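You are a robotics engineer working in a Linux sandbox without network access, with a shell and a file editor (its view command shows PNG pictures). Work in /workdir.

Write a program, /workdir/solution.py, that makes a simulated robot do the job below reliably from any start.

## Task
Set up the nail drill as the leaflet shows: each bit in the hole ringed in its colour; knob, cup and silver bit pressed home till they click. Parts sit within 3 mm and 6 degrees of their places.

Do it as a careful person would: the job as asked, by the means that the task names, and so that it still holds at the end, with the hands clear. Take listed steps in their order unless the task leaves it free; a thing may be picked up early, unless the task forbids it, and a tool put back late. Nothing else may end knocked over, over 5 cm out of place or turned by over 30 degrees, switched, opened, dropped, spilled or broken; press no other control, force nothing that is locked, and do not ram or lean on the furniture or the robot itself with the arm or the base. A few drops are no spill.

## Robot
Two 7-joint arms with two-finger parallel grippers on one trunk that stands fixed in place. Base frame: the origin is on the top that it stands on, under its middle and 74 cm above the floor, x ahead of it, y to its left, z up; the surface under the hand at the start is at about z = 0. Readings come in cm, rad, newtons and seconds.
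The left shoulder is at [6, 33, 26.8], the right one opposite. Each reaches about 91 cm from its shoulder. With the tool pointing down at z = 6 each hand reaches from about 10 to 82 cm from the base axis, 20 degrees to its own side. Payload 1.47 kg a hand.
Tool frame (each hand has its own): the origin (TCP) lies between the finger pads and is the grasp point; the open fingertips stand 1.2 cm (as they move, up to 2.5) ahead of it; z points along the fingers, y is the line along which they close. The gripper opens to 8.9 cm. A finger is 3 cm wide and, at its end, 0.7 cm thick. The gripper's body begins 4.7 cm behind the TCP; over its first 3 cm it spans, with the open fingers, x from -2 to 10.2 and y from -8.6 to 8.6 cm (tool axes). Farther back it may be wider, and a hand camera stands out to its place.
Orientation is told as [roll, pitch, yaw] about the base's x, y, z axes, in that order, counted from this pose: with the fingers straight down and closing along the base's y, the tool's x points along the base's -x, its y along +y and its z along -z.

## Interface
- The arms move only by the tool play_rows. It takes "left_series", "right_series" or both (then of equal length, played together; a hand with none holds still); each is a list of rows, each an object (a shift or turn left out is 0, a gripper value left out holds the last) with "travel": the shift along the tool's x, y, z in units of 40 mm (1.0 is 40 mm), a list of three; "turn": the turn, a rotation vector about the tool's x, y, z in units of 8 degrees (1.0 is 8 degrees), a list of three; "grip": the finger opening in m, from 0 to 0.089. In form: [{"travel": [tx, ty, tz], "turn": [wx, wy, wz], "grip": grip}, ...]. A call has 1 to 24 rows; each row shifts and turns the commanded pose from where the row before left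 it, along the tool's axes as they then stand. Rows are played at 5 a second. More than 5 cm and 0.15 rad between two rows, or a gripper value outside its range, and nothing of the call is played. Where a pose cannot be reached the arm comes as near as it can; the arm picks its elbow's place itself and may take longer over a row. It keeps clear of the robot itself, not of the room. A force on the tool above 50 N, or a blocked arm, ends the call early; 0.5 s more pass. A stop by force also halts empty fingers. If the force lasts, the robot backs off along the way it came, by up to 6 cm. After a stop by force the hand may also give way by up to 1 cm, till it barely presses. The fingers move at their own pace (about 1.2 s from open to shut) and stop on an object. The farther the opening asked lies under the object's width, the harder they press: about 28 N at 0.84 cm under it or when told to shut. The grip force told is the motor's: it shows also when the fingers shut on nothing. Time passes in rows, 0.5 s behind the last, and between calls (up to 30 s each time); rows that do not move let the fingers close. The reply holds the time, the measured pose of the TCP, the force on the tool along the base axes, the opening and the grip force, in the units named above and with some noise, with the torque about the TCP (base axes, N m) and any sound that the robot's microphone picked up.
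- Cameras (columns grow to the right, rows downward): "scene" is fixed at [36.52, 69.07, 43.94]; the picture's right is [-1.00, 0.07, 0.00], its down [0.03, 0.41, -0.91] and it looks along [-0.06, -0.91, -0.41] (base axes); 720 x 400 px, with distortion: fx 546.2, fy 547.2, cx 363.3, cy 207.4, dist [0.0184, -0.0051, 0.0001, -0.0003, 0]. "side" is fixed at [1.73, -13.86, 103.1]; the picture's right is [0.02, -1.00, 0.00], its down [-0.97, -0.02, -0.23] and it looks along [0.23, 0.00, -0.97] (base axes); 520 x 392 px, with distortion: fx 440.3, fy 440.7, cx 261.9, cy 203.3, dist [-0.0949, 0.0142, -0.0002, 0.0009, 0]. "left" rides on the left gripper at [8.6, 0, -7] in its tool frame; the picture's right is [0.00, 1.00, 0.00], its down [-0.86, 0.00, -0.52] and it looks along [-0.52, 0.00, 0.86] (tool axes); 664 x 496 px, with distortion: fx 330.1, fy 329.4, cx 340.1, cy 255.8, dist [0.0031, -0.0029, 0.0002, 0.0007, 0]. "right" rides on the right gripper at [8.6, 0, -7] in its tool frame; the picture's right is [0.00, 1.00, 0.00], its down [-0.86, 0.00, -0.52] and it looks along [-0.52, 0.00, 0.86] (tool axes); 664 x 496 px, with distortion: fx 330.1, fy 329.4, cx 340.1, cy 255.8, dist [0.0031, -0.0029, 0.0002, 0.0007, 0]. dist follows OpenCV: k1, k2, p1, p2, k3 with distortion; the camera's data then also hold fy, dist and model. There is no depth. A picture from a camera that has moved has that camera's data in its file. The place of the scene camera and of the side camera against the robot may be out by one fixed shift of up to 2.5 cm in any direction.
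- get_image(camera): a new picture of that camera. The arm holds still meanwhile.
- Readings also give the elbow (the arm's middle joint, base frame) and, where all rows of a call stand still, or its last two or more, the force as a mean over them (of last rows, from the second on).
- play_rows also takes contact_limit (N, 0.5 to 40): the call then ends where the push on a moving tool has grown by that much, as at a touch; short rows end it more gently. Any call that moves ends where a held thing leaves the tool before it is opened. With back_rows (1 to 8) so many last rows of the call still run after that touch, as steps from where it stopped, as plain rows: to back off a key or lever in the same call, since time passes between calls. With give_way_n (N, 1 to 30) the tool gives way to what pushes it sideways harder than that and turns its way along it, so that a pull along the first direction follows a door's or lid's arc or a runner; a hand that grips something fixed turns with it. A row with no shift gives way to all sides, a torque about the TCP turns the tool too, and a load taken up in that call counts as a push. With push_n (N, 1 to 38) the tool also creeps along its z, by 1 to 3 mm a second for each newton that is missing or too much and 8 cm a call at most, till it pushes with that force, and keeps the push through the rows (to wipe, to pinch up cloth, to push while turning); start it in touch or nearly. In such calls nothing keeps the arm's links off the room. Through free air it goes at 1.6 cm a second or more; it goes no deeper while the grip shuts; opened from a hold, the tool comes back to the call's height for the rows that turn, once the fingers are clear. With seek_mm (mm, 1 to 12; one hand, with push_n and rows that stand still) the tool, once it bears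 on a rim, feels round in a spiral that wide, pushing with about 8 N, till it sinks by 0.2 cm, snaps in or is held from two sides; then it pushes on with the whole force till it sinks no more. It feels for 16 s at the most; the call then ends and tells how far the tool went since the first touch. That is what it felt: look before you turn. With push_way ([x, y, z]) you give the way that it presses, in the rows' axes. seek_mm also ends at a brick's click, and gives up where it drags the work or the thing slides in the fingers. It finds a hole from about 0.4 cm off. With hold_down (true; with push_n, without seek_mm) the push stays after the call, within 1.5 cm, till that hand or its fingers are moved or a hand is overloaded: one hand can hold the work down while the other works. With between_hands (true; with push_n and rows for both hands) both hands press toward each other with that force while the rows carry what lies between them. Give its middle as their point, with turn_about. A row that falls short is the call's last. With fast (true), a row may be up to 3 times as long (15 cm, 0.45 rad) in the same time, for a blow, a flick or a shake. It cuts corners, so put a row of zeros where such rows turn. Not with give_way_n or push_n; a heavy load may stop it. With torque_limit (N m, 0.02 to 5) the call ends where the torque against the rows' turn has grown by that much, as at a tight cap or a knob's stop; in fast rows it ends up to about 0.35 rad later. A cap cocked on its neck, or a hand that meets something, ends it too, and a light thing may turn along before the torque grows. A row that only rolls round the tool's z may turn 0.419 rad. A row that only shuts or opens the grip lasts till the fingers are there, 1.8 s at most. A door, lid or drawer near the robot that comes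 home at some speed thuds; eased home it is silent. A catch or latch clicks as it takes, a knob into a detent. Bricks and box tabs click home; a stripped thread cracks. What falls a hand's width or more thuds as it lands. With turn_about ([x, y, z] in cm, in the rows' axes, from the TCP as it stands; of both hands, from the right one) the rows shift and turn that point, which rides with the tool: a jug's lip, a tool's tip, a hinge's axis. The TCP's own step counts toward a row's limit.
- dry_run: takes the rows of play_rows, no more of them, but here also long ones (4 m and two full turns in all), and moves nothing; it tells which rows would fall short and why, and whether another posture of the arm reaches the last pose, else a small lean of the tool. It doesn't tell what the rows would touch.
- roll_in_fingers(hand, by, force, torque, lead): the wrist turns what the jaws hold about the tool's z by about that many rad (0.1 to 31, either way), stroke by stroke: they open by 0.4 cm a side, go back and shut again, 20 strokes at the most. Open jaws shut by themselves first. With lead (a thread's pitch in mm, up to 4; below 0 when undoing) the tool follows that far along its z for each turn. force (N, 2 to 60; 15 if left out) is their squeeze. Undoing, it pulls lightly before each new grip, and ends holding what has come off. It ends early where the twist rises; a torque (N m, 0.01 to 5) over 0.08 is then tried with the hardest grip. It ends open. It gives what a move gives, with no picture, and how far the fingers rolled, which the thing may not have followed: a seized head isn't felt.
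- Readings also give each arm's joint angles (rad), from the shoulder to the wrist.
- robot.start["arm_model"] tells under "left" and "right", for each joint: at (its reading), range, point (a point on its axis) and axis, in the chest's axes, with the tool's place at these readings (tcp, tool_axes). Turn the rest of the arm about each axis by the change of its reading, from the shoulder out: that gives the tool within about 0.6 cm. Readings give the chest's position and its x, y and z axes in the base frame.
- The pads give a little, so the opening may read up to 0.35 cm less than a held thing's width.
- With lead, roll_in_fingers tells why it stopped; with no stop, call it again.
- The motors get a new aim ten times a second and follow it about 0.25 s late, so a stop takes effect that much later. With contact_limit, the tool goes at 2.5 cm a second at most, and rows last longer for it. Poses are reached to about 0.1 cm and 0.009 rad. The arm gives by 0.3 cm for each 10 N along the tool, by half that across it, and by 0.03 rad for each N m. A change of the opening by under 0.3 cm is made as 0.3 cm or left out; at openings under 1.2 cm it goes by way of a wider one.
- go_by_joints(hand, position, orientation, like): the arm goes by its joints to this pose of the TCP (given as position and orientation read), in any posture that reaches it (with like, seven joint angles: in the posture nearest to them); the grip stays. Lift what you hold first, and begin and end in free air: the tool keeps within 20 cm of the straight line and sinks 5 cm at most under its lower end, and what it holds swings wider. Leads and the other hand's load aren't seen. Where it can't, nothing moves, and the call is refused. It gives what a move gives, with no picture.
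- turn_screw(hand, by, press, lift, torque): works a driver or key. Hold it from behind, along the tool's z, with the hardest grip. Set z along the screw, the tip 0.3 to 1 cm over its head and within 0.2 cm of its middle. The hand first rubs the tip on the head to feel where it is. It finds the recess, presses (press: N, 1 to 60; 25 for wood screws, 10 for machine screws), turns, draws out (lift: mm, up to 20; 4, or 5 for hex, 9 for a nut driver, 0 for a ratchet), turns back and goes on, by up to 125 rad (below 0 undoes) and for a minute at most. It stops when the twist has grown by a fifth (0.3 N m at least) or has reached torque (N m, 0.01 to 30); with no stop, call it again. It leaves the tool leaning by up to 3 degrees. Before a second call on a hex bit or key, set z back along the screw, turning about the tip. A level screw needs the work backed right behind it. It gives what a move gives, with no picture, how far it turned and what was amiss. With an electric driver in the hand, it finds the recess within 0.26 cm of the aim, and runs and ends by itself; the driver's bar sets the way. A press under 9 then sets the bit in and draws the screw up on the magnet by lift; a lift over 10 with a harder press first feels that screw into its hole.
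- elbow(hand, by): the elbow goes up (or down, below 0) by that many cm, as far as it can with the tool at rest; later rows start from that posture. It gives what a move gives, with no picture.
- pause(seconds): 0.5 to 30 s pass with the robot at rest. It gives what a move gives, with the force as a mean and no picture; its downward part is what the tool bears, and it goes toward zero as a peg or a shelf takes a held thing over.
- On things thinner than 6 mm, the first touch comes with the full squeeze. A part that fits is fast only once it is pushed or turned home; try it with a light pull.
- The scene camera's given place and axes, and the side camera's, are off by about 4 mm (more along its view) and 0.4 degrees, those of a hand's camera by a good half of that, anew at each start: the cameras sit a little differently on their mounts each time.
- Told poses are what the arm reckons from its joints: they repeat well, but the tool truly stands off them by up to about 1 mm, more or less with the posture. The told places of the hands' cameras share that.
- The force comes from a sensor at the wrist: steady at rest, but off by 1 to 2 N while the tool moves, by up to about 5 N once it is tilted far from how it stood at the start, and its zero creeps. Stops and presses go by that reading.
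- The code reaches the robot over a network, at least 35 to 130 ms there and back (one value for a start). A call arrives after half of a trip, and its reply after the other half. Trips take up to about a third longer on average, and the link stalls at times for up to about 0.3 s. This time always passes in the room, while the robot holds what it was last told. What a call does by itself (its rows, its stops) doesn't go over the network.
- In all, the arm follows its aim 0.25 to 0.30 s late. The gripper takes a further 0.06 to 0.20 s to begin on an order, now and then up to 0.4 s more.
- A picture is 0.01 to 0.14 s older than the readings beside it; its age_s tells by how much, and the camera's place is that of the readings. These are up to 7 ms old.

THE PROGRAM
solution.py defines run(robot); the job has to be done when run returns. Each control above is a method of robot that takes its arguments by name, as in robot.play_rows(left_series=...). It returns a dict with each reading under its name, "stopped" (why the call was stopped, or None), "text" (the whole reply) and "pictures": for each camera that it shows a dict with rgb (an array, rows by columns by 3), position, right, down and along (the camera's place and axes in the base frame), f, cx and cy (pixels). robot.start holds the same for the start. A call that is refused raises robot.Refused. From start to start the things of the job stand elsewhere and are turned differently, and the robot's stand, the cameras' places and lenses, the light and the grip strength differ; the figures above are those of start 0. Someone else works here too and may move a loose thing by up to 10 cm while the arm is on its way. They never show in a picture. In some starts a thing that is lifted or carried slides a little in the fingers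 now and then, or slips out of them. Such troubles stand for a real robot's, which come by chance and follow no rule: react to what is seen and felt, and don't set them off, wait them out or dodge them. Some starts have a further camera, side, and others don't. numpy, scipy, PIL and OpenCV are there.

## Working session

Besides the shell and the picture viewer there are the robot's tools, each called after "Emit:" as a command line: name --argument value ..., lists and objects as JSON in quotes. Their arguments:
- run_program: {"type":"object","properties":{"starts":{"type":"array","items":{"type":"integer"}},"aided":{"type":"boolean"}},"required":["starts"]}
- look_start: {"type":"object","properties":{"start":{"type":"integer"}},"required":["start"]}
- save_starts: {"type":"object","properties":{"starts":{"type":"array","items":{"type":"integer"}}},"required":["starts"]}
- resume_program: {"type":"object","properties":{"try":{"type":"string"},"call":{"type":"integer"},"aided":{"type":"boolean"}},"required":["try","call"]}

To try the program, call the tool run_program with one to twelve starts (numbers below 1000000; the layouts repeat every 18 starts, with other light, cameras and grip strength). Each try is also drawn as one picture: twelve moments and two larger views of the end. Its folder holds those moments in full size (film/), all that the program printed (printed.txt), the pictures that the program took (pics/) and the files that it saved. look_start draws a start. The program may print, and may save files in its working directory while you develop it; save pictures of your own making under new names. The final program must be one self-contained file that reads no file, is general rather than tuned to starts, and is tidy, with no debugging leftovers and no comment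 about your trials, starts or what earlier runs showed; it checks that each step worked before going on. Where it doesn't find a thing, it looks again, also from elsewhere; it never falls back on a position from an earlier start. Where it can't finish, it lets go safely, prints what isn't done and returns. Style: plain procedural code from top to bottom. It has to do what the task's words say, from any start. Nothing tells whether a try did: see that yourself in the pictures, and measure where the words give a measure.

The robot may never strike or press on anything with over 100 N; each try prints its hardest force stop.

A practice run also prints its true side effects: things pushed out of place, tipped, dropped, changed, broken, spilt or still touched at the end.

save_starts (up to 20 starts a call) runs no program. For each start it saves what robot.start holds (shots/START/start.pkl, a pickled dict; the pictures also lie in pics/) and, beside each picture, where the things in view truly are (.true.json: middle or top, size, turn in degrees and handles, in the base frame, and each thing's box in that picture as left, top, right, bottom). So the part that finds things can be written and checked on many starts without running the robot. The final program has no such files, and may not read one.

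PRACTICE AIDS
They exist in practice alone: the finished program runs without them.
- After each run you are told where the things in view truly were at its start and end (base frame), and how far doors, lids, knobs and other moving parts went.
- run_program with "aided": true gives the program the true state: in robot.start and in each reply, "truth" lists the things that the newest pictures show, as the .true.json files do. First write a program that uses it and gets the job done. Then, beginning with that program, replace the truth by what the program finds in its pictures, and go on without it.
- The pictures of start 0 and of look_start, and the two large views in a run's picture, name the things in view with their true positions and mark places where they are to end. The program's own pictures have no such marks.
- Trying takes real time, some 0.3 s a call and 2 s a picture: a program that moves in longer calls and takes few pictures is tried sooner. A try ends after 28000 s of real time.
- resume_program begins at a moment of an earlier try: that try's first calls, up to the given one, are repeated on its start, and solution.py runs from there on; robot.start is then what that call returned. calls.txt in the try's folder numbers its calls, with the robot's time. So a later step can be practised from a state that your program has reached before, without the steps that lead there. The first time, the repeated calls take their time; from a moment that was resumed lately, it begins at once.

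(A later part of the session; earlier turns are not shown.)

```bash
cd /workdir && cat dev/p5_fit.py dev/p6_find.py
```

```text
# ---------------------------------------------------------------- measuring by edges

SIDES = np.array([X, Y, Z, (X + Y) / 2 ** 0.5, (X - Y) / 2 ** 0.5])


def blocked(points, eye, slabs, grow=0.0):
    """Which slabs stand between each point and the eye."""
    slabs = np.array(slabs, np.float32).reshape(-1, 16)
    planes = (SIDES @ slabs[:, :12].reshape(-1, 3, 4)).astype(np.float32)
    corner = (slabs[:, 12] + slabs[:, 13] - 2 * slabs[:, 15]) / 2 ** 0.5 + slabs[:, 15]
    half = np.c_[slabs[:, 12:15], corner, corner] + np.float32(grow)
    points = np.asarray(points, np.float32)
    enter, leave = np.zeros((len(points), len(slabs)), np.float32), np.ones((len(points), len(slabs)), np.float32)
    for i in range(len(SIDES)):
        here = points @ planes[:, i, :3].T + planes[:, i, 3]
        rate = 1 / (eye.astype(np.float32) @ planes[:, i, :3].T + planes[:, i, 3] - here + np.float32(1e-6))
        middle, span = -here * rate, half[:, i] * np.abs(rate)
        enter, leave = np.maximum(enter, middle - span), np.minimum(leave, middle + span)
    return enter < leave


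def slabs_of(name, pose):
    return [slab(pose @ place, size, rounding) for place, size, rounding in model(name)["bulk"]]


def sample(image, pixels):
    """An image's values at pixels; zero outside it."""
    flat = pixels.reshape(-1, 2).astype(np.float32)
    grid = np.concatenate([flat, np.zeros((-len(flat) % 256 + 256, 2), np.float32)]).reshape(-1, 256, 2)
    values = cv2.remap(image, grid, None, cv2.INTER_LINEAR)
    return values.reshape(grid.size // 2, -1)[:len(flat)].reshape(pixels.shape[:-1] + image.shape[2:])


def self_hidden(name, points, owners, eye):
    """Which points on the pieces of a thing its other pieces hide; all in the thing's own frame."""
    own = blocked(points, eye, model(name)["slabs"], -0.02)
    own[np.arange(len(points)), owners] = False
    return own.any(1)


def hidden(view, points, others):
    eye = view["camera"][:3, 3]
    return blocked(points + 0.1 * unit(eye - points), eye, list(others) + view["other hand"], 0.03).any(1)


def contours(view, name, pose, others=()):
    """Points on the edges of a thing that a view shows, and their steps along the edge."""
    shape = model(name)
    eye = apply(inv(pose), view["camera"][:3, 3])
    one, two = (np.sum((eye - shape["edge"]) * shape[side], 1) > 0 for side in ("one", "two"))
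    shown = np.flatnonzero((one != two) | (one & shape["sharp"]))
    shown = shown[~self_hidden(name, shape["edge"][shown], shape["edge owner"][shown], eye)]
    points = apply(pose, shape["edge"][shown])
    shown = shown[~hidden(view, points, others) & (sample(view["free"], project(view, points)) > 0.99)]
    return shape["edge"][shown], shape["along"][shown]


def edge_offsets(view, points, steps, span):
    """How far off its point the nearest clear edge runs, across the expected one; in pixels."""
    pixels = project(view, points)
    along = project(view, points + steps / 2) - project(view, points - steps / 2)
    length = np.linalg.norm(along, axis=1) + 1e-9
    along /= length[:, None]
    across = along[:, ::-1] * (1, -1)
    offsets = np.arange(-span - 1.5, span + 1.6, 0.5)
    line = pixels[:, None] + offsets[:, None] * across[:, None]
    values = sum(sample(view["smooth"], line + k * np.clip(length / 3, 0.7, 3)[:, None, None] * along[:, None])
                 for k in (-1, 0, 1)) / 3
    slope = np.linalg.norm(values[:, 2:] - values[:, :-2], axis=2)
    offsets = offsets[1:-1]
    peak = (slope[:, 1:-1] >= slope[:, 2:]) & (slope[:, 1:-1] > slope[:, :-2])
    liking = peak * np.minimum(slope[:, 1:-1], 9) ** 0.7 * np.exp(-0.5 * (offsets[1:-1] / (0.8 * span)) ** 2)
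    best, row = liking.argmax(1) + 1, np.arange(len(points))
    before, top, after = slope[row, best - 1], slope[row, best], slope[row, best + 1]
    offset = offsets[best] + 0.25 * np.clip((before - after) / np.minimum(before - 2 * top + after, -1e-6), -1, 1)
    clear = np.clip((top - 1.0) / 4, 0, 1) * peak.any(1)
    return pixels, across, offset, clear, np.minimum(length, 8)


def align(sights, slack, axes, others=(), spans=(5, 3, 2, 2)):
    """The one motion that lays the edges of things on those in the pictures.

    Each sight is a view, a name and a pose; slack tells how far they may shift along and turn about the axes.
    Also gives the share of the edges that the pictures bear out, and their length in pixels.
    """
    slack, change, motion = np.array(slack, float), np.zeros(6), np.eye(4)
    nudges = [axes @ frame(*np.split(1e-3 * one, 2)) @ inv(axes) for one in np.eye(6)]
    for span in spans:
        rows, misses, weights, borne, total = [np.zeros((0, 6))], [], [], 0, 0
        for view, name, pose in sights:
            pose = motion @ pose
            local, steps = contours(view, name, pose, others)
            if len(local):
                points = apply(pose, local)
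                pixels, across, offset, clear, length = edge_offsets(view, points, steps @ pose[:3, :3].T, span)
                rows.append(np.column_stack([np.sum((project(view, apply(nudge, points)) - pixels) * across, 1) * 1e3
                                             for nudge in nudges]) * slack)
                misses += list(offset)
                weights += list(clear * length / 2)
                borne += np.sum(length * clear * (np.abs(offset) < 1.3))
                total += length.sum()
        rows, misses, step = np.vstack(rows), np.array(misses), np.zeros(6)
        for scale in (span / 2, span / 3, span / 4):
            weight = np.array(weights) / (1 + ((misses - rows @ step) / scale) ** 2)
            step = np.linalg.solve(rows.T @ (rows * weight[:, None]) + np.eye(6), rows.T @ (weight * misses) - change)
        change += step
        motion = axes @ frame(*np.split(change * slack, 2)) @ inv(axes)
    return motion, borne / max(total, 1), total


def fit(views, name, pose, slack, axes=None, **options):
    """A thing's pose bettered by its edges; the slack counts about its middle and along the base's axes."""
    axes = frame(apply(pose, model(name)["middle"])) if axes is None else axes
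    motion, borne, total = align([(view, name, pose) for view in views], slack, axes, **options)
    return motion @ pose, borne, total


# ---------------------------------------------------------------- finding by colour

# Each colour against the table's, as logarithms: brightness, red over green, blue over green; then their spreads.
COLOURS = {
    "white": (0.65, -0.43, 0.44, 0.22, 0.07, 0.08), "shade": (0.25, -0.33, 0.37, 0.35, 0.11, 0.11),
    "dark": (-0.65, -0.4, 0.48, 0.33, 0.17, 0.12), "hole": (-1.0, -0.35, 0.45, 0.5, 0.25, 0.25),
    "grey": (-0.1, -0.44, 0.5, 0.3, 0.08, 0.07), "clear": (0.15, -0.36, 0.46, 0.16, 0.08, 0.06),
    "steel": (0.2, -0.35, 0.4, 0.35, 0.11, 0.12), "rose": (0.2, -0.13, 0.41, 0.35, 0.08, 0.08),
    "wood": (0.22, -0.25, 0.13, 0.25, 0.05, 0.07), "brass": (0.0, -0.22, -0.42, 0.3, 0.08, 0.17),
    "blue": (-0.1, -0.78, 1.0, 0.35, 0.2, 0.17), "green": (-0.3, -1.15, 0.02, 0.35, 0.25, 0.12),
    "red": (-0.25, 0.55, 0.37, 0.35, 0.17, 0.13), "purple": (-0.1, -0.05, 1.05, 0.35, 0.12, 0.2),
    "yellow": (0.2, -0.3, -0.6, 0.3, 0.08, 0.22), "pink": (0.15, 0.04, 0.57, 0.35, 0.11, 0.1),
    "orange": (-0.1, 0.15, -0.16, 0.33, 0.06, 0.08), "knurl": (-1.0, -0.15, 0.3, 0.35, 0.2, 0.2),
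    "slate": (-0.3, -0.46, 0.51, 0.33, 0.08, 0.07), "ring": (0.25, -0.3, 0.3, 0.25, 0.7, 0.7), "print": (0.45, -0.4, 0.38, 0.4, 0.07, 0.08)}


def shades(view):
    """The picture as brightness and two tints, counted from the table's colour."""
    if "shades" not in view:
        logs = np.log(cv2.GaussianBlur(view["rgb"].astype(np.float32), (0, 0), 0.7) + 3)
        few = logs[::4, ::4].reshape(-1, 3)
        red, blue = few[:, 0] - few[:, 1], few[:, 1] - few[:, 2]
        table = few[(red > 0.25) & (red < 0.8) & (blue > 0.3) & (blue < 0.9) & (few[:, 0] > 3.8)]
        if len(table) > 0.04 * len(few):
            depth = table[:, 0] - table[:, 2]
            low, high = np.percentile(depth, (40, 90))
            W["table colour"][view["hand"]] = np.median(table[(depth >= low) & (depth <= high)], 0)
        logs -= W["table colour"].get(view["hand"], np.log(np.float32([126, 80, 46])))
        view["shades"] = np.dstack([logs.mean(2), logs[..., 0] - logs[..., 1], logs[..., 2] - logs[..., 1]])
    return view["shades"]


def likeness(view, colour):
    """How much each pixel looks like a colour, from 0 to 1."""
    if colour not in view:
        bright, red, blue = np.moveaxis(shades(view), 2, 0)
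        if colour == "table":
            sheen = np.clip((blue - red) / 0.62, 0, 1)
            off = ((red + 0.28 * sheen) / 0.04) ** 2 + ((blue - 0.34 * sheen) / 0.05) ** 2
            off += ((bright - 0.4 * sheen) / np.where(bright < 0, np.float32(0.45), np.float32(0.2))) ** 2
            view["off table"] = off + 5 * sheen ** 2
            view[colour] = 1 / (1 + (off / 16) ** 2)
        else:
            likeness(view, "table")
            mean, spread = np.split(np.float32(COLOURS[colour]), 2)
            off = sum(((plane - m) / s) ** 2 for plane, m, s in zip((bright, red, blue), mean, spread))
            view[colour] = 1 / (1 + (off / 8) ** 2) / (1 + np.exp(np.clip((off - view["off table"]) / 3, -20, 20)))
    return view[colour]


def cover(view, slabs, balls=None, grow=0.0):
    """The pixels in which slabs or balls show."""
    height, width = view["free"].shape
    pixels = np.dstack(np.meshgrid(np.arange(1.5, width, 4), np.arange(1.5, height, 4))).reshape(-1, 2)
    eye, points = view["camera"][:3, 3], on_level(view, pixels, -0.5)
    hit = blocked(points, eye, slabs, grow).any(1)
    if balls is not None:
        towards = unit(points - eye) @ (balls[0] - eye).T
        hit |= ((towards > 0) & (np.sum((balls[0] - eye) ** 2, 1) - towards ** 2 < balls[1] ** 2)).any(1)
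    return cv2.resize(hit.reshape(height // 4, -1).astype(np.float32), (width, height)) > 0.25


def open_pixels(view, skip=()):
    """The pixels in which neither the robot nor a known thing shows."""
    if "covers" not in view:
        balls = [arm_balls(hand, link_poses(hand, view["q"][hand]))[0] for hand in (view["hand"], other_hand(view["hand"]))]
        arms = cover(view, TRUNK, (np.vstack([balls[0][:17], balls[1]]), np.r_[ARM_BALLS[:17, 4], ARM_BALLS[:, 4]] + 0.5), 0.2)
        view["no arm"] = view["free"] * ~arms
        view["covers"] = {None: (None, cover(view, view["other hand"], grow=0.4))}
    taken = view["covers"][None][1]
    for name, pose in W["at"].items():
        if name not in skip:
            if view["covers"].get(name, (None,))[0] is not pose:
                view["covers"][name] = pose, cover(view, slabs_of(name, pose), grow=0.05)
            taken = taken | view["covers"][name][1]
    return view["no arm"] * ~taken


def probes(name):
    """A few points of a thing's faces and edges, spread evenly over each colour."""
    shape = model(name)
    if "probes" not in shape:
        dice, faces = np.random.default_rng(0), []
        colours = [colour for colour in sorted(set(shape["colour"])) if colour in COLOURS]
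        share = np.array([shape["area"][shape["colour"] == colour].sum() for colour in colours]) ** 0.6
        for colour, count in zip(colours, (150 * share / share.sum() + 1).astype(int)):
            running = np.cumsum(shape["area"] * (shape["colour"] == colour))
            faces += list(np.searchsorted(running, (np.arange(count) + dice.random(count)) / count * running[-1]))
        bend = np.linalg.norm(shape["one"] - shape["two"], axis=1)
        running = np.cumsum(np.linalg.norm(shape["along"], axis=1) * bend * shape["outer"])
        edges = np.searchsorted(running, (np.arange(110) + dice.random(110)) / 110 * running[-1])
        shape["probes"] = np.array(faces), edges
    return shape["probes"]


def agreement(view, name, poses, usable, others=None):
    """How well a thing at each pose explains the colours in and around it, and how much of it is in sight.

    A thing that stands among others is hidden by their slabs; else all that is not usable counts as hidden.
    """
    shape, (faces, edges) = model(name), probes(name)
    eye = apply(inv(poses), view["camera"][None, :3, 3])
    facing = np.clip(np.sum(unit(eye - shape["centre"][faces]) * shape["normal"][faces], 2), 0, 0.8) ** 1.5
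    pixels = project(view, apply(poses, shape["centre"][faces]))
    shown = [True, True]
    for i, (points, owners) in enumerate(((shape["centre"][faces], shape["face owner"][faces]),
                                          (shape["edge"][edges], shape["edge owner"][edges]))):
        if len(poses) == 1 or name in RACKED:
            shown[i] = ~self_hidden(name, np.tile(points, (len(poses), 1)), np.tile(owners, len(poses)),
                                    np.repeat(eye[:, 0], len(points), 0)).reshape(len(poses), -1)
    facing *= shown[0]
    if others is None:
        weight = facing * sample(usable, pixels)
    else:
        weight = facing * sample(view["no arm"], pixels) * ~hidden(view, apply(poses[0], shape["centre"][faces]), others)
    inside = np.zeros(facing.shape)
    for colour in set(shape["colour"][faces]):
        these = shape["colour"][faces] == colour
        inside[:, these] = np.maximum(sample(likeness(view, colour), pixels[:, these]), 0.45 * (colour == "steel"))
    sight = unit(eye - shape["edge"][edges])
    one, two = (np.sum(sight * shape[side][edges], 2, keepdims=True) for side in ("one", "two"))
    outward = shape["one"][edges] * np.abs(two) + shape["two"][edges] * np.abs(one) + 1e-6
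    outward = unit(outward - sight * np.sum(outward * sight, 2, keepdims=True))
    gap = 0.04 * shape["reach"] ** 0.5 + 2.5 * np.linalg.norm(eye, axis=2, keepdims=True) / view["focal"][0]
    pixels = project(view, apply(poses, shape["edge"][edges] + gap * outward))
    rim = ((one * two)[..., 0] < 0.02) * shown[1] * sample(usable, pixels)
    outside = 0.6 * (1 - sample(likeness(view, KEYS[kind(name)]), pixels)) + 0.4 * sample(likeness(view, "table"), pixels)
    inside = np.sum(weight * inside, 1) / (weight.sum(1) + 0.03 * facing.sum(1) + 1e-9)
    outside = (np.sum(rim * outside, 1) + 1.7) / (rim.sum(1) + 2)
    return inside * outside ** 1.5, weight.sum(1) / (facing.sum(1) + 1e-9)


def resting_poses(name):
    """The ways in which a thing can lie on a level top."""
    shape, poses = model(name), []
    for tilt, lift in RESTS[kind(name)]:
        pose = frame(turn=X * np.radians(tilt))
        middle, lowest = apply(pose, shape["middle"]), apply(pose, shape["edge"])[:, 2].min()
        poses.append(shifted(pose, (-middle[0], -middle[1], lift - lowest)))
    return poses


def spin(poses, centres, angles):
    """Poses turned about upright axes through the centres."""
    turn = np.tile(np.eye(4), (len(angles), 1, 1))
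    turn[:, :3, :3] = rot(angles[:, None] * Z)
    return shifted(turn @ shifted(poses, -centres), centres)


def best_pose_at(view, name, rest, seed, usable):
    """A random search for the pose that best explains the picture around a pixel of the thing's key colour."""
    shape, dice = model(name), W["dice"]
    faces = probes(name)[0]
    keyed = apply(rest, shape["centre"][faces[shape["colour"][faces] == KEYS[kind(name)]]])
    count = int(np.clip(60 * shape["reach"], 100, 700))
    anchors = keyed[dice.integers(len(keyed), size=count)]
    places = on_level(view, np.tile(seed, (count, 1)), anchors[:, 2])
    poses = shifted(spin(np.tile(rest, (count, 1, 1)), anchors, dice.uniform(0, 2 * np.pi, count)), places - anchors)
    shift, turn = 0.25 * shape["reach"] ** 0.7, 0.25
    for count in range(7):
        if count in (3, 5) and name in RACKED:
            head = np.tile(apply(poses[0], keyed.mean(0)), (90, 1))
            poses = np.concatenate([poses, spin(np.tile(poses[0], (90, 1, 1)), head, np.arange(90) * np.pi / 45)])
        score, seen = agreement(view, name, poses, usable)
        best = np.argsort(-score * np.minimum(seen + 0.4, 1))[:12]
        poses = poses[np.r_[best, best[dice.integers(1 + dice.integers(12, size=120))]]]
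        noise = dice.normal(0, 1, (len(poses), 3)) * (np.arange(len(poses)) >= 12)[:, None]
        poses = shifted(spin(poses, apply(poses, [shape["middle"]])[:, 0], noise[:, 2] * turn), noise * (shift, shift, 0))
        shift, turn = 0.65 * shift, 0.65 * turn
    return poses[0], score[best[0]]


def scale_at(view, point):
    """Pixels to the centimetre at a point."""
    return view["focal"][0] / max(3.0, (point - view["camera"][:3, 3]) @ view["camera"][:3, 2])


def middle_of(name, pose):
    return apply(pose, model(name)["middle"])


def judge(views, name, pose, skip, among=False):
    """How well a pose agrees with the colours of each picture, and how well each shows it."""
    scores, weights, middle = np.zeros(len(views)), np.zeros(len(views)), middle_of(name, pose)
    others = occluders(skip) if among else None
    for i, view in enumerate(views):
        scale = scale_at(view, middle)
        if np.all(np.abs(project(view, middle) - view["centre"]) < view["centre"] + 0.5 * scale * model(name)["reach"]):
            score, seen = agreement(view, name, pose[None], open_pixels(view, skip), others)
            scores[i], weights[i] = score[0], seen[0] ** 2 * (scale / 8) ** 3
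    return scores, weights


def weigh(views, name, pose, skip, among=False, slack=ON_TOP, axes=None):
    """A pose bettered by its edges, and a score for how well it explains the pictures."""
    weights = judge(views, name, pose, skip, among)[1]
    best = [views[i] for i in np.argsort(-weights)[:3] if weights[i] > 0.2 * weights.max()]
    span = int(np.clip(0.5 * scale_at(best[0], pose[:3, 3]), 5, 12)) if best else 5
    pose, borne, _ = fit(best, name, pose, slack, axes, others=occluders(skip), spans=(span, 4, 3, 2))
    scores, weights = judge(views, name, pose, skip, among)
    return scores @ weights / (weights.sum() + 0.1) * (0.2 + 0.8 * borne), pose


def reversed_pose(name, pose):
    """The thing in the same place with its ends swapped."""
    return spin(pose[None], middle_of(name, pose)[None], np.array([np.pi]))[0]


def on_table(view, pose, name, usable):
    """Whether the picture shows table all round a thing."""
    angles = np.arange(40) * 2.4
    spread = np.linspace(1.0, 4.0, 40) + model(name)["reach"]
    ring = middle_of(name, pose) * (1, 1, 0) + spread[:, None] * np.c_[np.cos(angles), np.sin(angles), 0 * angles]
    weight = sample(usable, project(view, ring))
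    return weight @ sample(likeness(view, "table"), project(view, ring)) > 0.2 * weight.sum()


def guesses_on_top(view, name, skip, near, radius, rests, level):
    """Poses of a thing that rests on a level top, one for each patch of its key colour."""
    shape, usable = model(name), open_pixels(view, skip)
    ground = on_level(view, np.dstack(np.meshgrid(*[np.arange(0.0, n, 2) for n in usable.shape[::-1]])), level + 1)
    size = np.ptp(shape["centre"][shape["colour"] == KEYS[kind(name)]], axis=0).min().clip(0.8, 6)
    scale = scale_at(view, ground[len(ground) // 3, ground.shape[1] // 2])
    strength = cv2.GaussianBlur((likeness(view, KEYS[kind(name)]) * usable)[::2, ::2], (0, 0), 0.1 * size * scale)
    strength *= (np.linalg.norm(ground[..., :2] - near[:2], axis=2) < radius + shape["reach"]) & within_reach(ground)
    strength *= strength > 0.25
    strength *= 0.1 + cv2.blur(likeness(view, "table")[::2, ::2], (int(scale * (1 + shape["reach"])) | 1,) * 2)
    for _ in range(6):
        row, column = np.unravel_index(strength.argmax(), strength.shape)
        if not strength[row, column]:
            return
        strength *= np.linalg.norm(ground - ground[row, column], axis=2) > 0.5 + 0.7 * shape["reach"]
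        for rest in resting_poses(name)[:rests]:
            pose, score = best_pose_at(view, name, shifted(rest, Z * level), 2.0 * np.array([column, row]), usable)
            if score > 0.25 and (level or on_table(view, pose, name, usable)):
                yield pose
                if kind(name) in ("base", "block", "cup", "handpiece"):
                    yield reversed_pose(name, pose)


def search_rack(views, name, slots=RACK_SLOTS):
    """The pose of a part that stands in one of the rack's slots; None if it is not seen there."""
    found = [(0.28, None)]
    for x in slots:
        mouth = W["at"]["rack"] @ frame((x, 0, RACK_TOP))
        pose = shifted(mouth, -Z * RACK_DEPTH)
        taken = any(np.linalg.norm(one[:2, 3] - mouth[:2, 3]) < 1 for other, one in W["at"].items() if other != name)
        if not taken and judge(views, name, pose, (name,), True)[0].max() > 0.15:
            found.append(weigh(views, name, pose, (name,), True, IN_HOLE, mouth))
    log("  rack", name, np.round([one[0] for one in found[1:]], 2))  #DEV
    return max(found, key=lambda one: one[0])[1]


def search(views, name, fresh=1, near=np.zeros(3), radius=np.inf, rests=None, least=0.33):
    """The pose of a thing that is looked for in the newest pictures and judged in all; None if it is not seen."""
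    skip = (name,) + BENEATH.get(kind(name), ())
    found = [(least, None)] + ([weigh(views, name, W["at"][name], skip)] if name in W["at"] else [])
    for view in views[-fresh:]:
        for pose in guesses_on_top(view, name, skip, near, radius, rests, 0.0):
            found.append(weigh(views, name, pose, skip))
    W["found"] = found  #DEV
    return max(found, key=lambda one: one[0])[1]


def within_reach(points):
    """Whether points lie within the arms' reach and on this side of the wall."""
    near = np.linalg.norm(np.abs(points[..., :2]) - (6, 33), axis=-1) < 95
    return near & (gaps(points, W["walls"]) > -2) if "leaflet" in W["at"] else near
```

```bash
cd /workdir && cat dev/p7_survey.py dev/p8_work.py
```

```text
# ---------------------------------------------------------------- the survey

GROUND = np.stack(np.meshgrid(np.arange(-12, 100, 2.0), np.arange(-86, 87, 2.0), [0.5]), -1)[:, :, 0]
LOOSE = ["rack", "block", "handpiece", "hood", "cup", "knob", "purple sleeve 1", "purple sleeve 2",
         "orange sleeve 1", "orange sleeve 2"]


def calibrate(hand, views):
    """Finds how a hand's camera truly sits from where the fingers show at several openings."""
    free = np.ones_like(views[0]["free"])
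    free[410:] = 0
    tries = []
    for x in (-0.3, 0, 0.3):
        for y in (-0.2, 0, 0.2):
            camera = shifted(W["told mount"][hand], (x, y, 0))
            sights = [({**view, "camera": camera, "free": free, "other hand": []}, "finger", pose)
                      for view in views for pose in finger_poses(view["width"])]
            motion, borne, _ = align(sights, (0.25, 0.25, 0.3, 0.002, 0.002, 0.002), camera, spans=(8, 6, 4, 3, 2))
            tries.append((borne, inv(motion) @ camera))
    borne, mount = max(tries, key=lambda one: one[0])
    if borne > 0.5:
        W["mount"][hand] = mount
    log("calib", hand, round(borne, 2), (inv(W["told mount"][hand]) @ W["mount"][hand])[:3, 3])  #DEV


def wall(side, distance):
    return slab(frame((distance + 20) * side, Z * np.arctan2(side[1], side[0])), (40, 400, 200))


def find_leaflet(views):
    """The leaflet stands behind the drill's base and faces the same way."""
    dice, base = W["dice"], W["at"]["base"]
    guess, spread = np.array([[0, 22, 0.0]]), np.array([10, 7, 0.15])
    for _ in range(7):
        tries = np.vstack([guess, guess[dice.integers(len(guess), size=300)] + dice.normal(0, spread, (300, 3))])
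        poses = np.array([base @ frame((x, y, 0), Z * yaw) for x, y, yaw in tries])
        scores, seen = np.array([agreement(view, "leaflet", poses, open_pixels(view)) for view in views]).transpose(1, 0, 2)
        score = np.sum(scores * seen, 0) / (seen.sum(0) + 0.2)
        guess, spread = tries[np.argsort(-score)[:10]], 0.6 * spread
    pose, borne, total = fit(views, "leaflet", poses[score.argmax()], ON_TOP, others=occluders(), spans=(10, 6, 4, 3))
    log("leaflet", round(score.max(), 2), round(borne, 2), round(total), pp(pose))  #DEV
    return pose if score.max() > 0.4 and borne > 0.3 else None


def take_stock(views):
    """Notes which parts of the table the pictures show sharply; the wall stands at its edge behind the leaflet."""
    for view in views:
        pixels = project(view, GROUND)
        shown = sample(open_pixels(view), pixels) > 0.99
        distance = np.linalg.norm(GROUND - view["camera"][:3, 3], axis=2)
        W["unseen"] *= np.where(shown, np.clip(distance / 70, 0, 1) ** 3, 1)
        W["table"] |= ndimage.binary_opening(shown & (sample(likeness(view, "table"), pixels) > 0.7), np.ones((3, 3)))
    back = max((X, Y, -Y), key=lambda side: side @ W["at"]["base"][:3, 1])
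    edge = np.max(GROUND[W["table"]] @ back, initial=0)
    W["walls"] = [wall(back, max(edge, apply(W["at"]["leaflet"], (0, 15, 0)) @ back))]


def place_at(name, pose):
    """Notes where a thing stands; what sits in or on it goes along."""
    if name in W["at"]:
        for part, holder in W["in"].items():
            if holder == name and part in W["at"]:
                place_at(part, pose @ inv(W["at"][name]) @ W["at"][part])
    W["at"][name] = pose


def found_at(name, pose):
    """Notes where a loose thing was seen, with the rack or the rest that bears it."""
    place_at(name, spun_like(name, pose, W["at"].get(name, pose)))
    W["in"].pop(name, None)
    if name in RACKED and not is_lying(pose):
        W["in"][name] = "rack"
    if name == "handpiece" and pose[2, 3] > 1.5:
        W["at"]["rest"] = frame(apply(pose, Z * 4.6) * (1, 1, 0), Z * np.arctan2(pose[1, 2], pose[0, 2]))


def identify(names, fresh, **where):
    """Looks for the things that are not yet known in the newest pictures."""
    for name in names:
        pose = None if name in W["at"] else search(W["views"], name, fresh, **where)
        if pose is not None:
            log("found", name, round(max(one[0] for one in W["found"]), 2), pp(pose))  #DEV
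            found_at(name, pose)


def look_over(hand, eyes, target, extra=0.0):
    """Takes a picture of the target from the handiest of several places; tells whether one was in reach."""
    tools = np.concatenate([viewpoints(hand, eye, target) for eye in eyes])
    if not stand_at(hand, tools, np.repeat(extra + np.zeros(len(eyes)), 12)):
        return False
    W["views"] = W["views"][-7:] + [look(hand)]
    return True


def find_station():
    """Finds the drill's base and the leaflet from high up, where nothing on the table can be in the way."""
    W["walls"] = [slab(frame((60, 0, 0)), (80, 300, 28)), wall(X, 70), wall(Y, 47), wall(-Y, 47)]
    for hand in HANDS:
        move(hand, (shifted(W["tool"][hand], Z * max(1, 40 - W["tool"][hand][2, 3])), 4))
        views = [look(hand)]
        for width in (5, 2):
            set_width(hand, width)
            views.append(look(hand))
        set_width(hand, OPEN)
        calibrate(hand, views)
    order = sorted(HANDS, key=lambda hand: SIDE[hand] * W["tool"][hand][1, 3])
    for count, (eye, target) in enumerate((((33, 20, 48), (33, 16, 0)), ((40, 16, 48), (52, 14, 0)),
                                           ((36, 30, 46), (42, 38, 0)), ((26, 14, 46), (26, 4, 0)))):
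        for hand in order:
            look_over(hand, [np.multiply(eye, (1, SIDE[hand], 1))], np.multiply(target, (1, SIDE[hand], 1)))
        if count and W["views"]:
            W["at"].clear()
            identify(["base"], len(W["views"]))
            leaflet = find_leaflet(W["views"]) if W["at"] else None
            if leaflet is not None:
                W["at"]["leaflet"] = leaflet
                return take_stock(W["views"])
    raise Trouble("the drill's base and the leaflet were not found")


def hunt(names, near, spread, rests=None):
    """Looks at the parts of the table that have not been seen sharply, until the things are found."""
    for count in range(10):
        missing = [name for name in names if name not in W["at"]]
        if not missing:
            return
        slabs = obstacles()
        chance = W["unseen"] * (gaps(GROUND, slabs) > 0.5) * within_reach(GROUND) * np.where(W["table"], 1, 0.5)
        chance = chance / (1 + (np.linalg.norm(GROUND[..., :2] - near[:2], axis=2) / spread) ** 4)
        target = GROUND.reshape(-1, 3)[(ndimage.gaussian_filter(chance, 3) * chance ** 0.3).argmax()]
        patch = np.linalg.norm(GROUND - target, axis=2) < 12
        eyes = target + np.array([(x, y, z) for x in (-13, 0, 13) for y in (-13, 0, 13) for z in (27, 36)])
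        gain = np.array([chance[patch] @ ~blocked(GROUND[patch], eye, slabs).any(1) for eye in eyes])
        log("hunt", missing, target)  #DEV
        for hand in sorted(HANDS, key=lambda hand: -SIDE[hand] * target[1]):
            if not W["held"].get(hand):
                park(other_hand(hand))
                if look_over(hand, eyes, target, 4 * (1 - gain / (gain.max() + 1e-12)) + 0.05 * eyes[:, 2]):
                    take_stock(W["views"][-1:])
                    identify(missing, 1, rests=rests if count < 8 else None)
                    break
        W["unseen"][np.linalg.norm(GROUND - target, axis=2) < 7] *= 0.3
    raise Trouble("not found: " + ", ".join(name for name in names if name not in W["at"]))


def park(hand):
    """Takes an idle hand up and out to its own side."""
    if hand in W["park"]:
        return travel(hand, W["park"][hand])
    spots = np.multiply([(22, 50, 38), (28, 42, 40), (30, 35, 42), (32, 28, 44)], (1, SIDE[hand], 1))
    tools = np.array([frame(spot, rot(Z * yaw) @ TOOL_DOWN) for spot in spots for yaw in np.arange(8) * np.pi / 4])
    if not stand_at(hand, tools, np.repeat(np.arange(len(spots)), 8)):
        raise Trouble(f"the {hand} arm cannot get out of the way")
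    W["park"][hand] = W["q"][hand]


def look_closely(target, sides, distance):
    """A picture of a place from one of the given sides, by whichever hand gets there."""
    eyes = [target + distance * unit(side + Z * rise) for rise in (1.3, 2.5) for side in sides]
    for hand in sorted(HANDS, key=lambda hand: -SIDE[hand] * target[1]):
        if not W["held"].get(hand):
            park(other_hand(hand))
            extra = [9 * blocked([target], eye, occluders(), -1).any() + 0.1 * eye[2] for eye in eyes]
            if look_over(hand, eyes, target, np.array(extra)):
                return True
    return False


def inspect_rack():
    """Looks at the rack from both its sides and notes what stands in it."""
    views = []
    for side in (1, -1):
        rack = W["at"]["rack"]
        if look_closely(apply(rack, Z * 3), [side * rack[:3, 1]], 24):
            views.append(W["views"][-1])
            pose = search(views, "rack", near=rack[:3, 3], radius=11)
            if pose is not None:
                found_at("rack", pose)
            take_stock(views[-1:])
    for name in RACKED:
        pose = None if name in W["at"] else search_rack(views or W["views"], name)
        if pose is not None:
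            found_at(name, pose)


def survey():
    """Finds every part."""
    find_station()
    for hand in HANDS:
        park(hand)
    identify(LOOSE, len(W["views"]), rests=1)
    hunt(["rack"], W["at"]["base"][:3, 3], 40)
    inspect_rack()
    identify(LOOSE, 2, rests=1)
    identify(RACKED, len(W["views"]), rests=1)
    hunt(LOOSE + RACKED, W["at"]["base"][:3, 3], 40, rests=1)


# ---------------------------------------------------------------- choosing a grip

# Where each part is held: the height on it, how far the fingertips reach past that, and its width there.
GRIPS = {"block": (1.7, 0.55, 5.0), "hood": (4.4, 1.2, 5.7), "knob": (1.05, 0.55, 2.76), "cup": (3.3, 1.0, 3.6),
         "handpiece": (6.3, 0.8, 2.4), "brush": (4.1, 0.8, 1.2), "purple sleeve": (1.45, 0.5, 1.3),
         "orange sleeve": (1.45, 0.5, 1.3), "green bit": (3.3, 0.6, 1.0), "yellow bit": (3.6, 0.75, 1.0),
         "pink bit": (3.05, 0.6, 0.9), "white bit": (3.25, 0.65, 0.8), "silver bit": (3.45, 0.7, 0.7),
         "red bit": (3.2, 0.6, 1.2), "blue bit": (3.15, 0.65, 1.1)}
PAD, GAPE, LET_GO = 3.1, 1.6, 0.7


def seat(holder, spot, mouth, depth, hole=True, click=False):
    """Where a part belongs: in a hole of its holder or over a peg, whose mouth is at the given height."""
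    return dict(holder=holder, foot=frame((*spot, mouth - depth)), depth=depth, hole=hole, click=click)


def home(place):
    return W["at"][place["holder"]] @ place["foot"]


def spins(name, count=16):
    """The turns about its own axis that leave a part the same."""
    count = {"block": 1, "hood": 2}.get(name, count)
    return np.array([frame(turn=Z * 2 * np.pi * i / count) for i in range(count)])


def spun_like(name, pose, like):
    """The same placing of a part, turned about its axis to be as near as can be to another."""
    turn = inv(pose) @ like
    angle = np.arctan2(turn[1, 0] - turn[0, 1], turn[0, 0] + turn[1, 1])
    step = {"base": 2 * np.pi, "block": 2 * np.pi, "hood": np.pi, "rack": np.pi}.get(name, 1e-6)
    return pose @ frame(turn=Z * step * np.round(angle / step))


def is_lying(pose):
    return pose[2, 2] < 0.7


def ways_to_hold(name, pose):
    """Tool poses in a part's own frame, what each costs, and the poses of the part that they may be applied to."""
    height, deep, width = GRIPS[kind(name)]
    holds, costs = [], []

    def add(tilt, along, deep, flip, cost):
        slant = frame(Z * height, Y * (np.pi - tilt))
        holds.append(slant @ frame((-along, 0, deep - fingertip(width)), Z * flip))
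        costs.append(cost)

    if not is_lying(pose):
        for tilt in np.radians([0, -15, 15, -30, 30, -45]):
            for flip in (0, np.pi) if name == "block" else (0,):
                add(tilt, 0, deep, flip, 4 * abs(tilt))
        return np.array(holds), np.array(costs), pose @ spins(name)
    pose = axis_frame(pose[:3, 3], pose[:3, 2])
    above = apply(pose, Z * height)[2] - 0.5 * (pose[2, 3] > 1.5 and name == "handpiece") - 0.05
    deep = min(deep, 0.65 * above)
    for lean in np.radians([-45, -30, -18, -8, 8, 16, 24, 32, 40, 48, 56]):
        sine = abs(np.sin(lean))
        inset = (above + 0.33 * (sine + np.cos(lean) - 1) - deep * np.cos(lean)) / sine
        for flip in (0, np.pi) if inset > 0.4 else ():
            add(np.arccos(pose[2, 2]) - lean, np.sign(lean) * (min(inset, 2.2) - PAD / 2), deep, flip, 0.5 * (flip == 0))
    return np.array(holds), np.array(costs), pose[None]


def best_paths(hand, paths, width, slabs, extra):
    """The cost, the path and the first posture of the best path in each row."""
    cost = hand_costs(paths.reshape(-1, *paths.shape[2:]), width, slabs).reshape(paths.shape[:2]) + extra
    q, fits = np.zeros((*cost.shape, 7)), np.isfinite(cost)
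    if fits.any():
        strain, q[fits] = postures(hand, paths[fits], slabs, W["park"][other_hand(hand)])
        cost[fits] += strain
    rows, best = np.arange(len(cost)), cost.argmin(1)
    return cost[rows, best], paths[rows, best], q[rows, best]


def pick_paths(name, poses, holds):
    """For each hold and each pose of a part: the tool above it, and at it."""
    tools = poses[None] @ holds[:, None]
    rise = Z * 4.5 if is_lying(poses[0]) else poses[0, :3, 2] * 4.5
    return np.stack([shifted(tools, rise), tools], 2)


def short_by(name, holds, place):
    """How far short of its seat a part has to be let go, for the fingers to stay clear."""
    corners = [(x, 0, fingertip(GRIPS[kind(name)][2]) - 0.33) for x in (0.33 - PAD / 2, PAD / 2 - 0.33)]
    lowest = apply(holds, corners)[..., 2].min(1) - 0.33
    return np.maximum(0, place["depth"] * place["hole"] + 0.25 - lowest)


def plan_placing(hand, name, holds, place):
    """For each hold, the best way down to the seat: cost, tool poses and first posture."""
    short = short_by(name, holds, place)
    heights = np.c_[0 * short + place["depth"] + (5.5 if name == "hood" else 4.5), short]
    paths = shifted(np.repeat((home(place) @ spins(name)[None] @ holds[:, None])[:, :, None], 2, 2),
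                    heights[:, None, :, None] * home(place)[:3, 2])
    extra = np.where(short > place["depth"] - 0.45, np.inf, 2 * short)
    watcher = unit((W["arm"][other_hand(hand)]["point"][0] - home(place)[:3, 3])[:2])
    askew = 1 - np.abs(paths[:, :, 0, :2, 1] @ watcher)
    return best_paths(hand, paths, GRIPS[kind(name)][2] + LET_GO, obstacles((name,)), extra[:, None] + askew)


def plan_fetch(name, pose, place):
    """The hand and the hold with which a part can both be taken and be brought to its seat."""
    holds, costs, poses = ways_to_hold(name, pose)
    plans = []
    for hand in HANDS:
        cost, paths, q = best_paths(hand, pick_paths(name, poses, holds), GRIPS[kind(name)][2] + GAPE,
                                    obstacles((name,)), costs[:, None])
        fits = np.isfinite(cost)
        if place and fits.any():
            cost[fits] += plan_placing(hand, name, holds[fits], place)[0]
        best = cost.argmin()
        plans.append(dict(cost=cost[best], hand=hand, hold=holds[best], path=paths[best], q=q[best]))
    return min(plans, key=lambda plan: plan["cost"])


def plan_aside(hand, name, place):
    """The way down to a bare spot of the table where the held part can be left and then be taken for its seat."""
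    hold, slabs, dice = inv(W["held"][hand][1]), obstacles((name,)), W["dice"]
    room = gaps(GROUND, slabs) - model(name)["reach"]
    bare = ndimage.binary_erosion(W["table"], iterations=2 + int(model(name)["reach"] / 2)) & (room > 4)
    liking = np.minimum(room, 14) - 0.3 * np.linalg.norm(GROUND - (35, 0, 0), axis=2) + dice.normal(0, 3, room.shape)
    spots = GROUND[bare][np.argsort(-liking[bare])[:8]] * (1, 1, 0)
    rests = {is_lying(rest): rest for rest in resting_poses(name)[::-1] if apply(rest, model(name)["edge"])[:, 2].min() < 0.1}
    rest = min((rest @ roll for rest in rests.values() for roll in spins(name, 72)), key=lambda rest: (rest @ hold)[2, 2])
    poses = np.array([frame(spot, Z * yaw) @ rest for spot in spots for yaw in np.arange(8) * np.pi / 4])
    plans = []
    if len(poses):
        tools = shifted(poses @ hold, 0.15 * Z)
        paths = np.stack([shifted(tools, 4.5 * Z), tools], 1)[:, None]
        cost, paths, q = best_paths(hand, paths, GRIPS[kind(name)][2] + LET_GO, slabs, 0)
        for i in np.argsort(cost + dice.random(len(cost)))[:min(12, np.isfinite(cost).sum())]:
            plans.append(dict(cost=cost[i] + plan_fetch(name, poses[i], place)["cost"], path=paths[i], q=q[i]))
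            if plans[-1]["cost"] < 4:
                break
    return min(plans, key=lambda plan: plan["cost"], default=dict(cost=np.inf))
```

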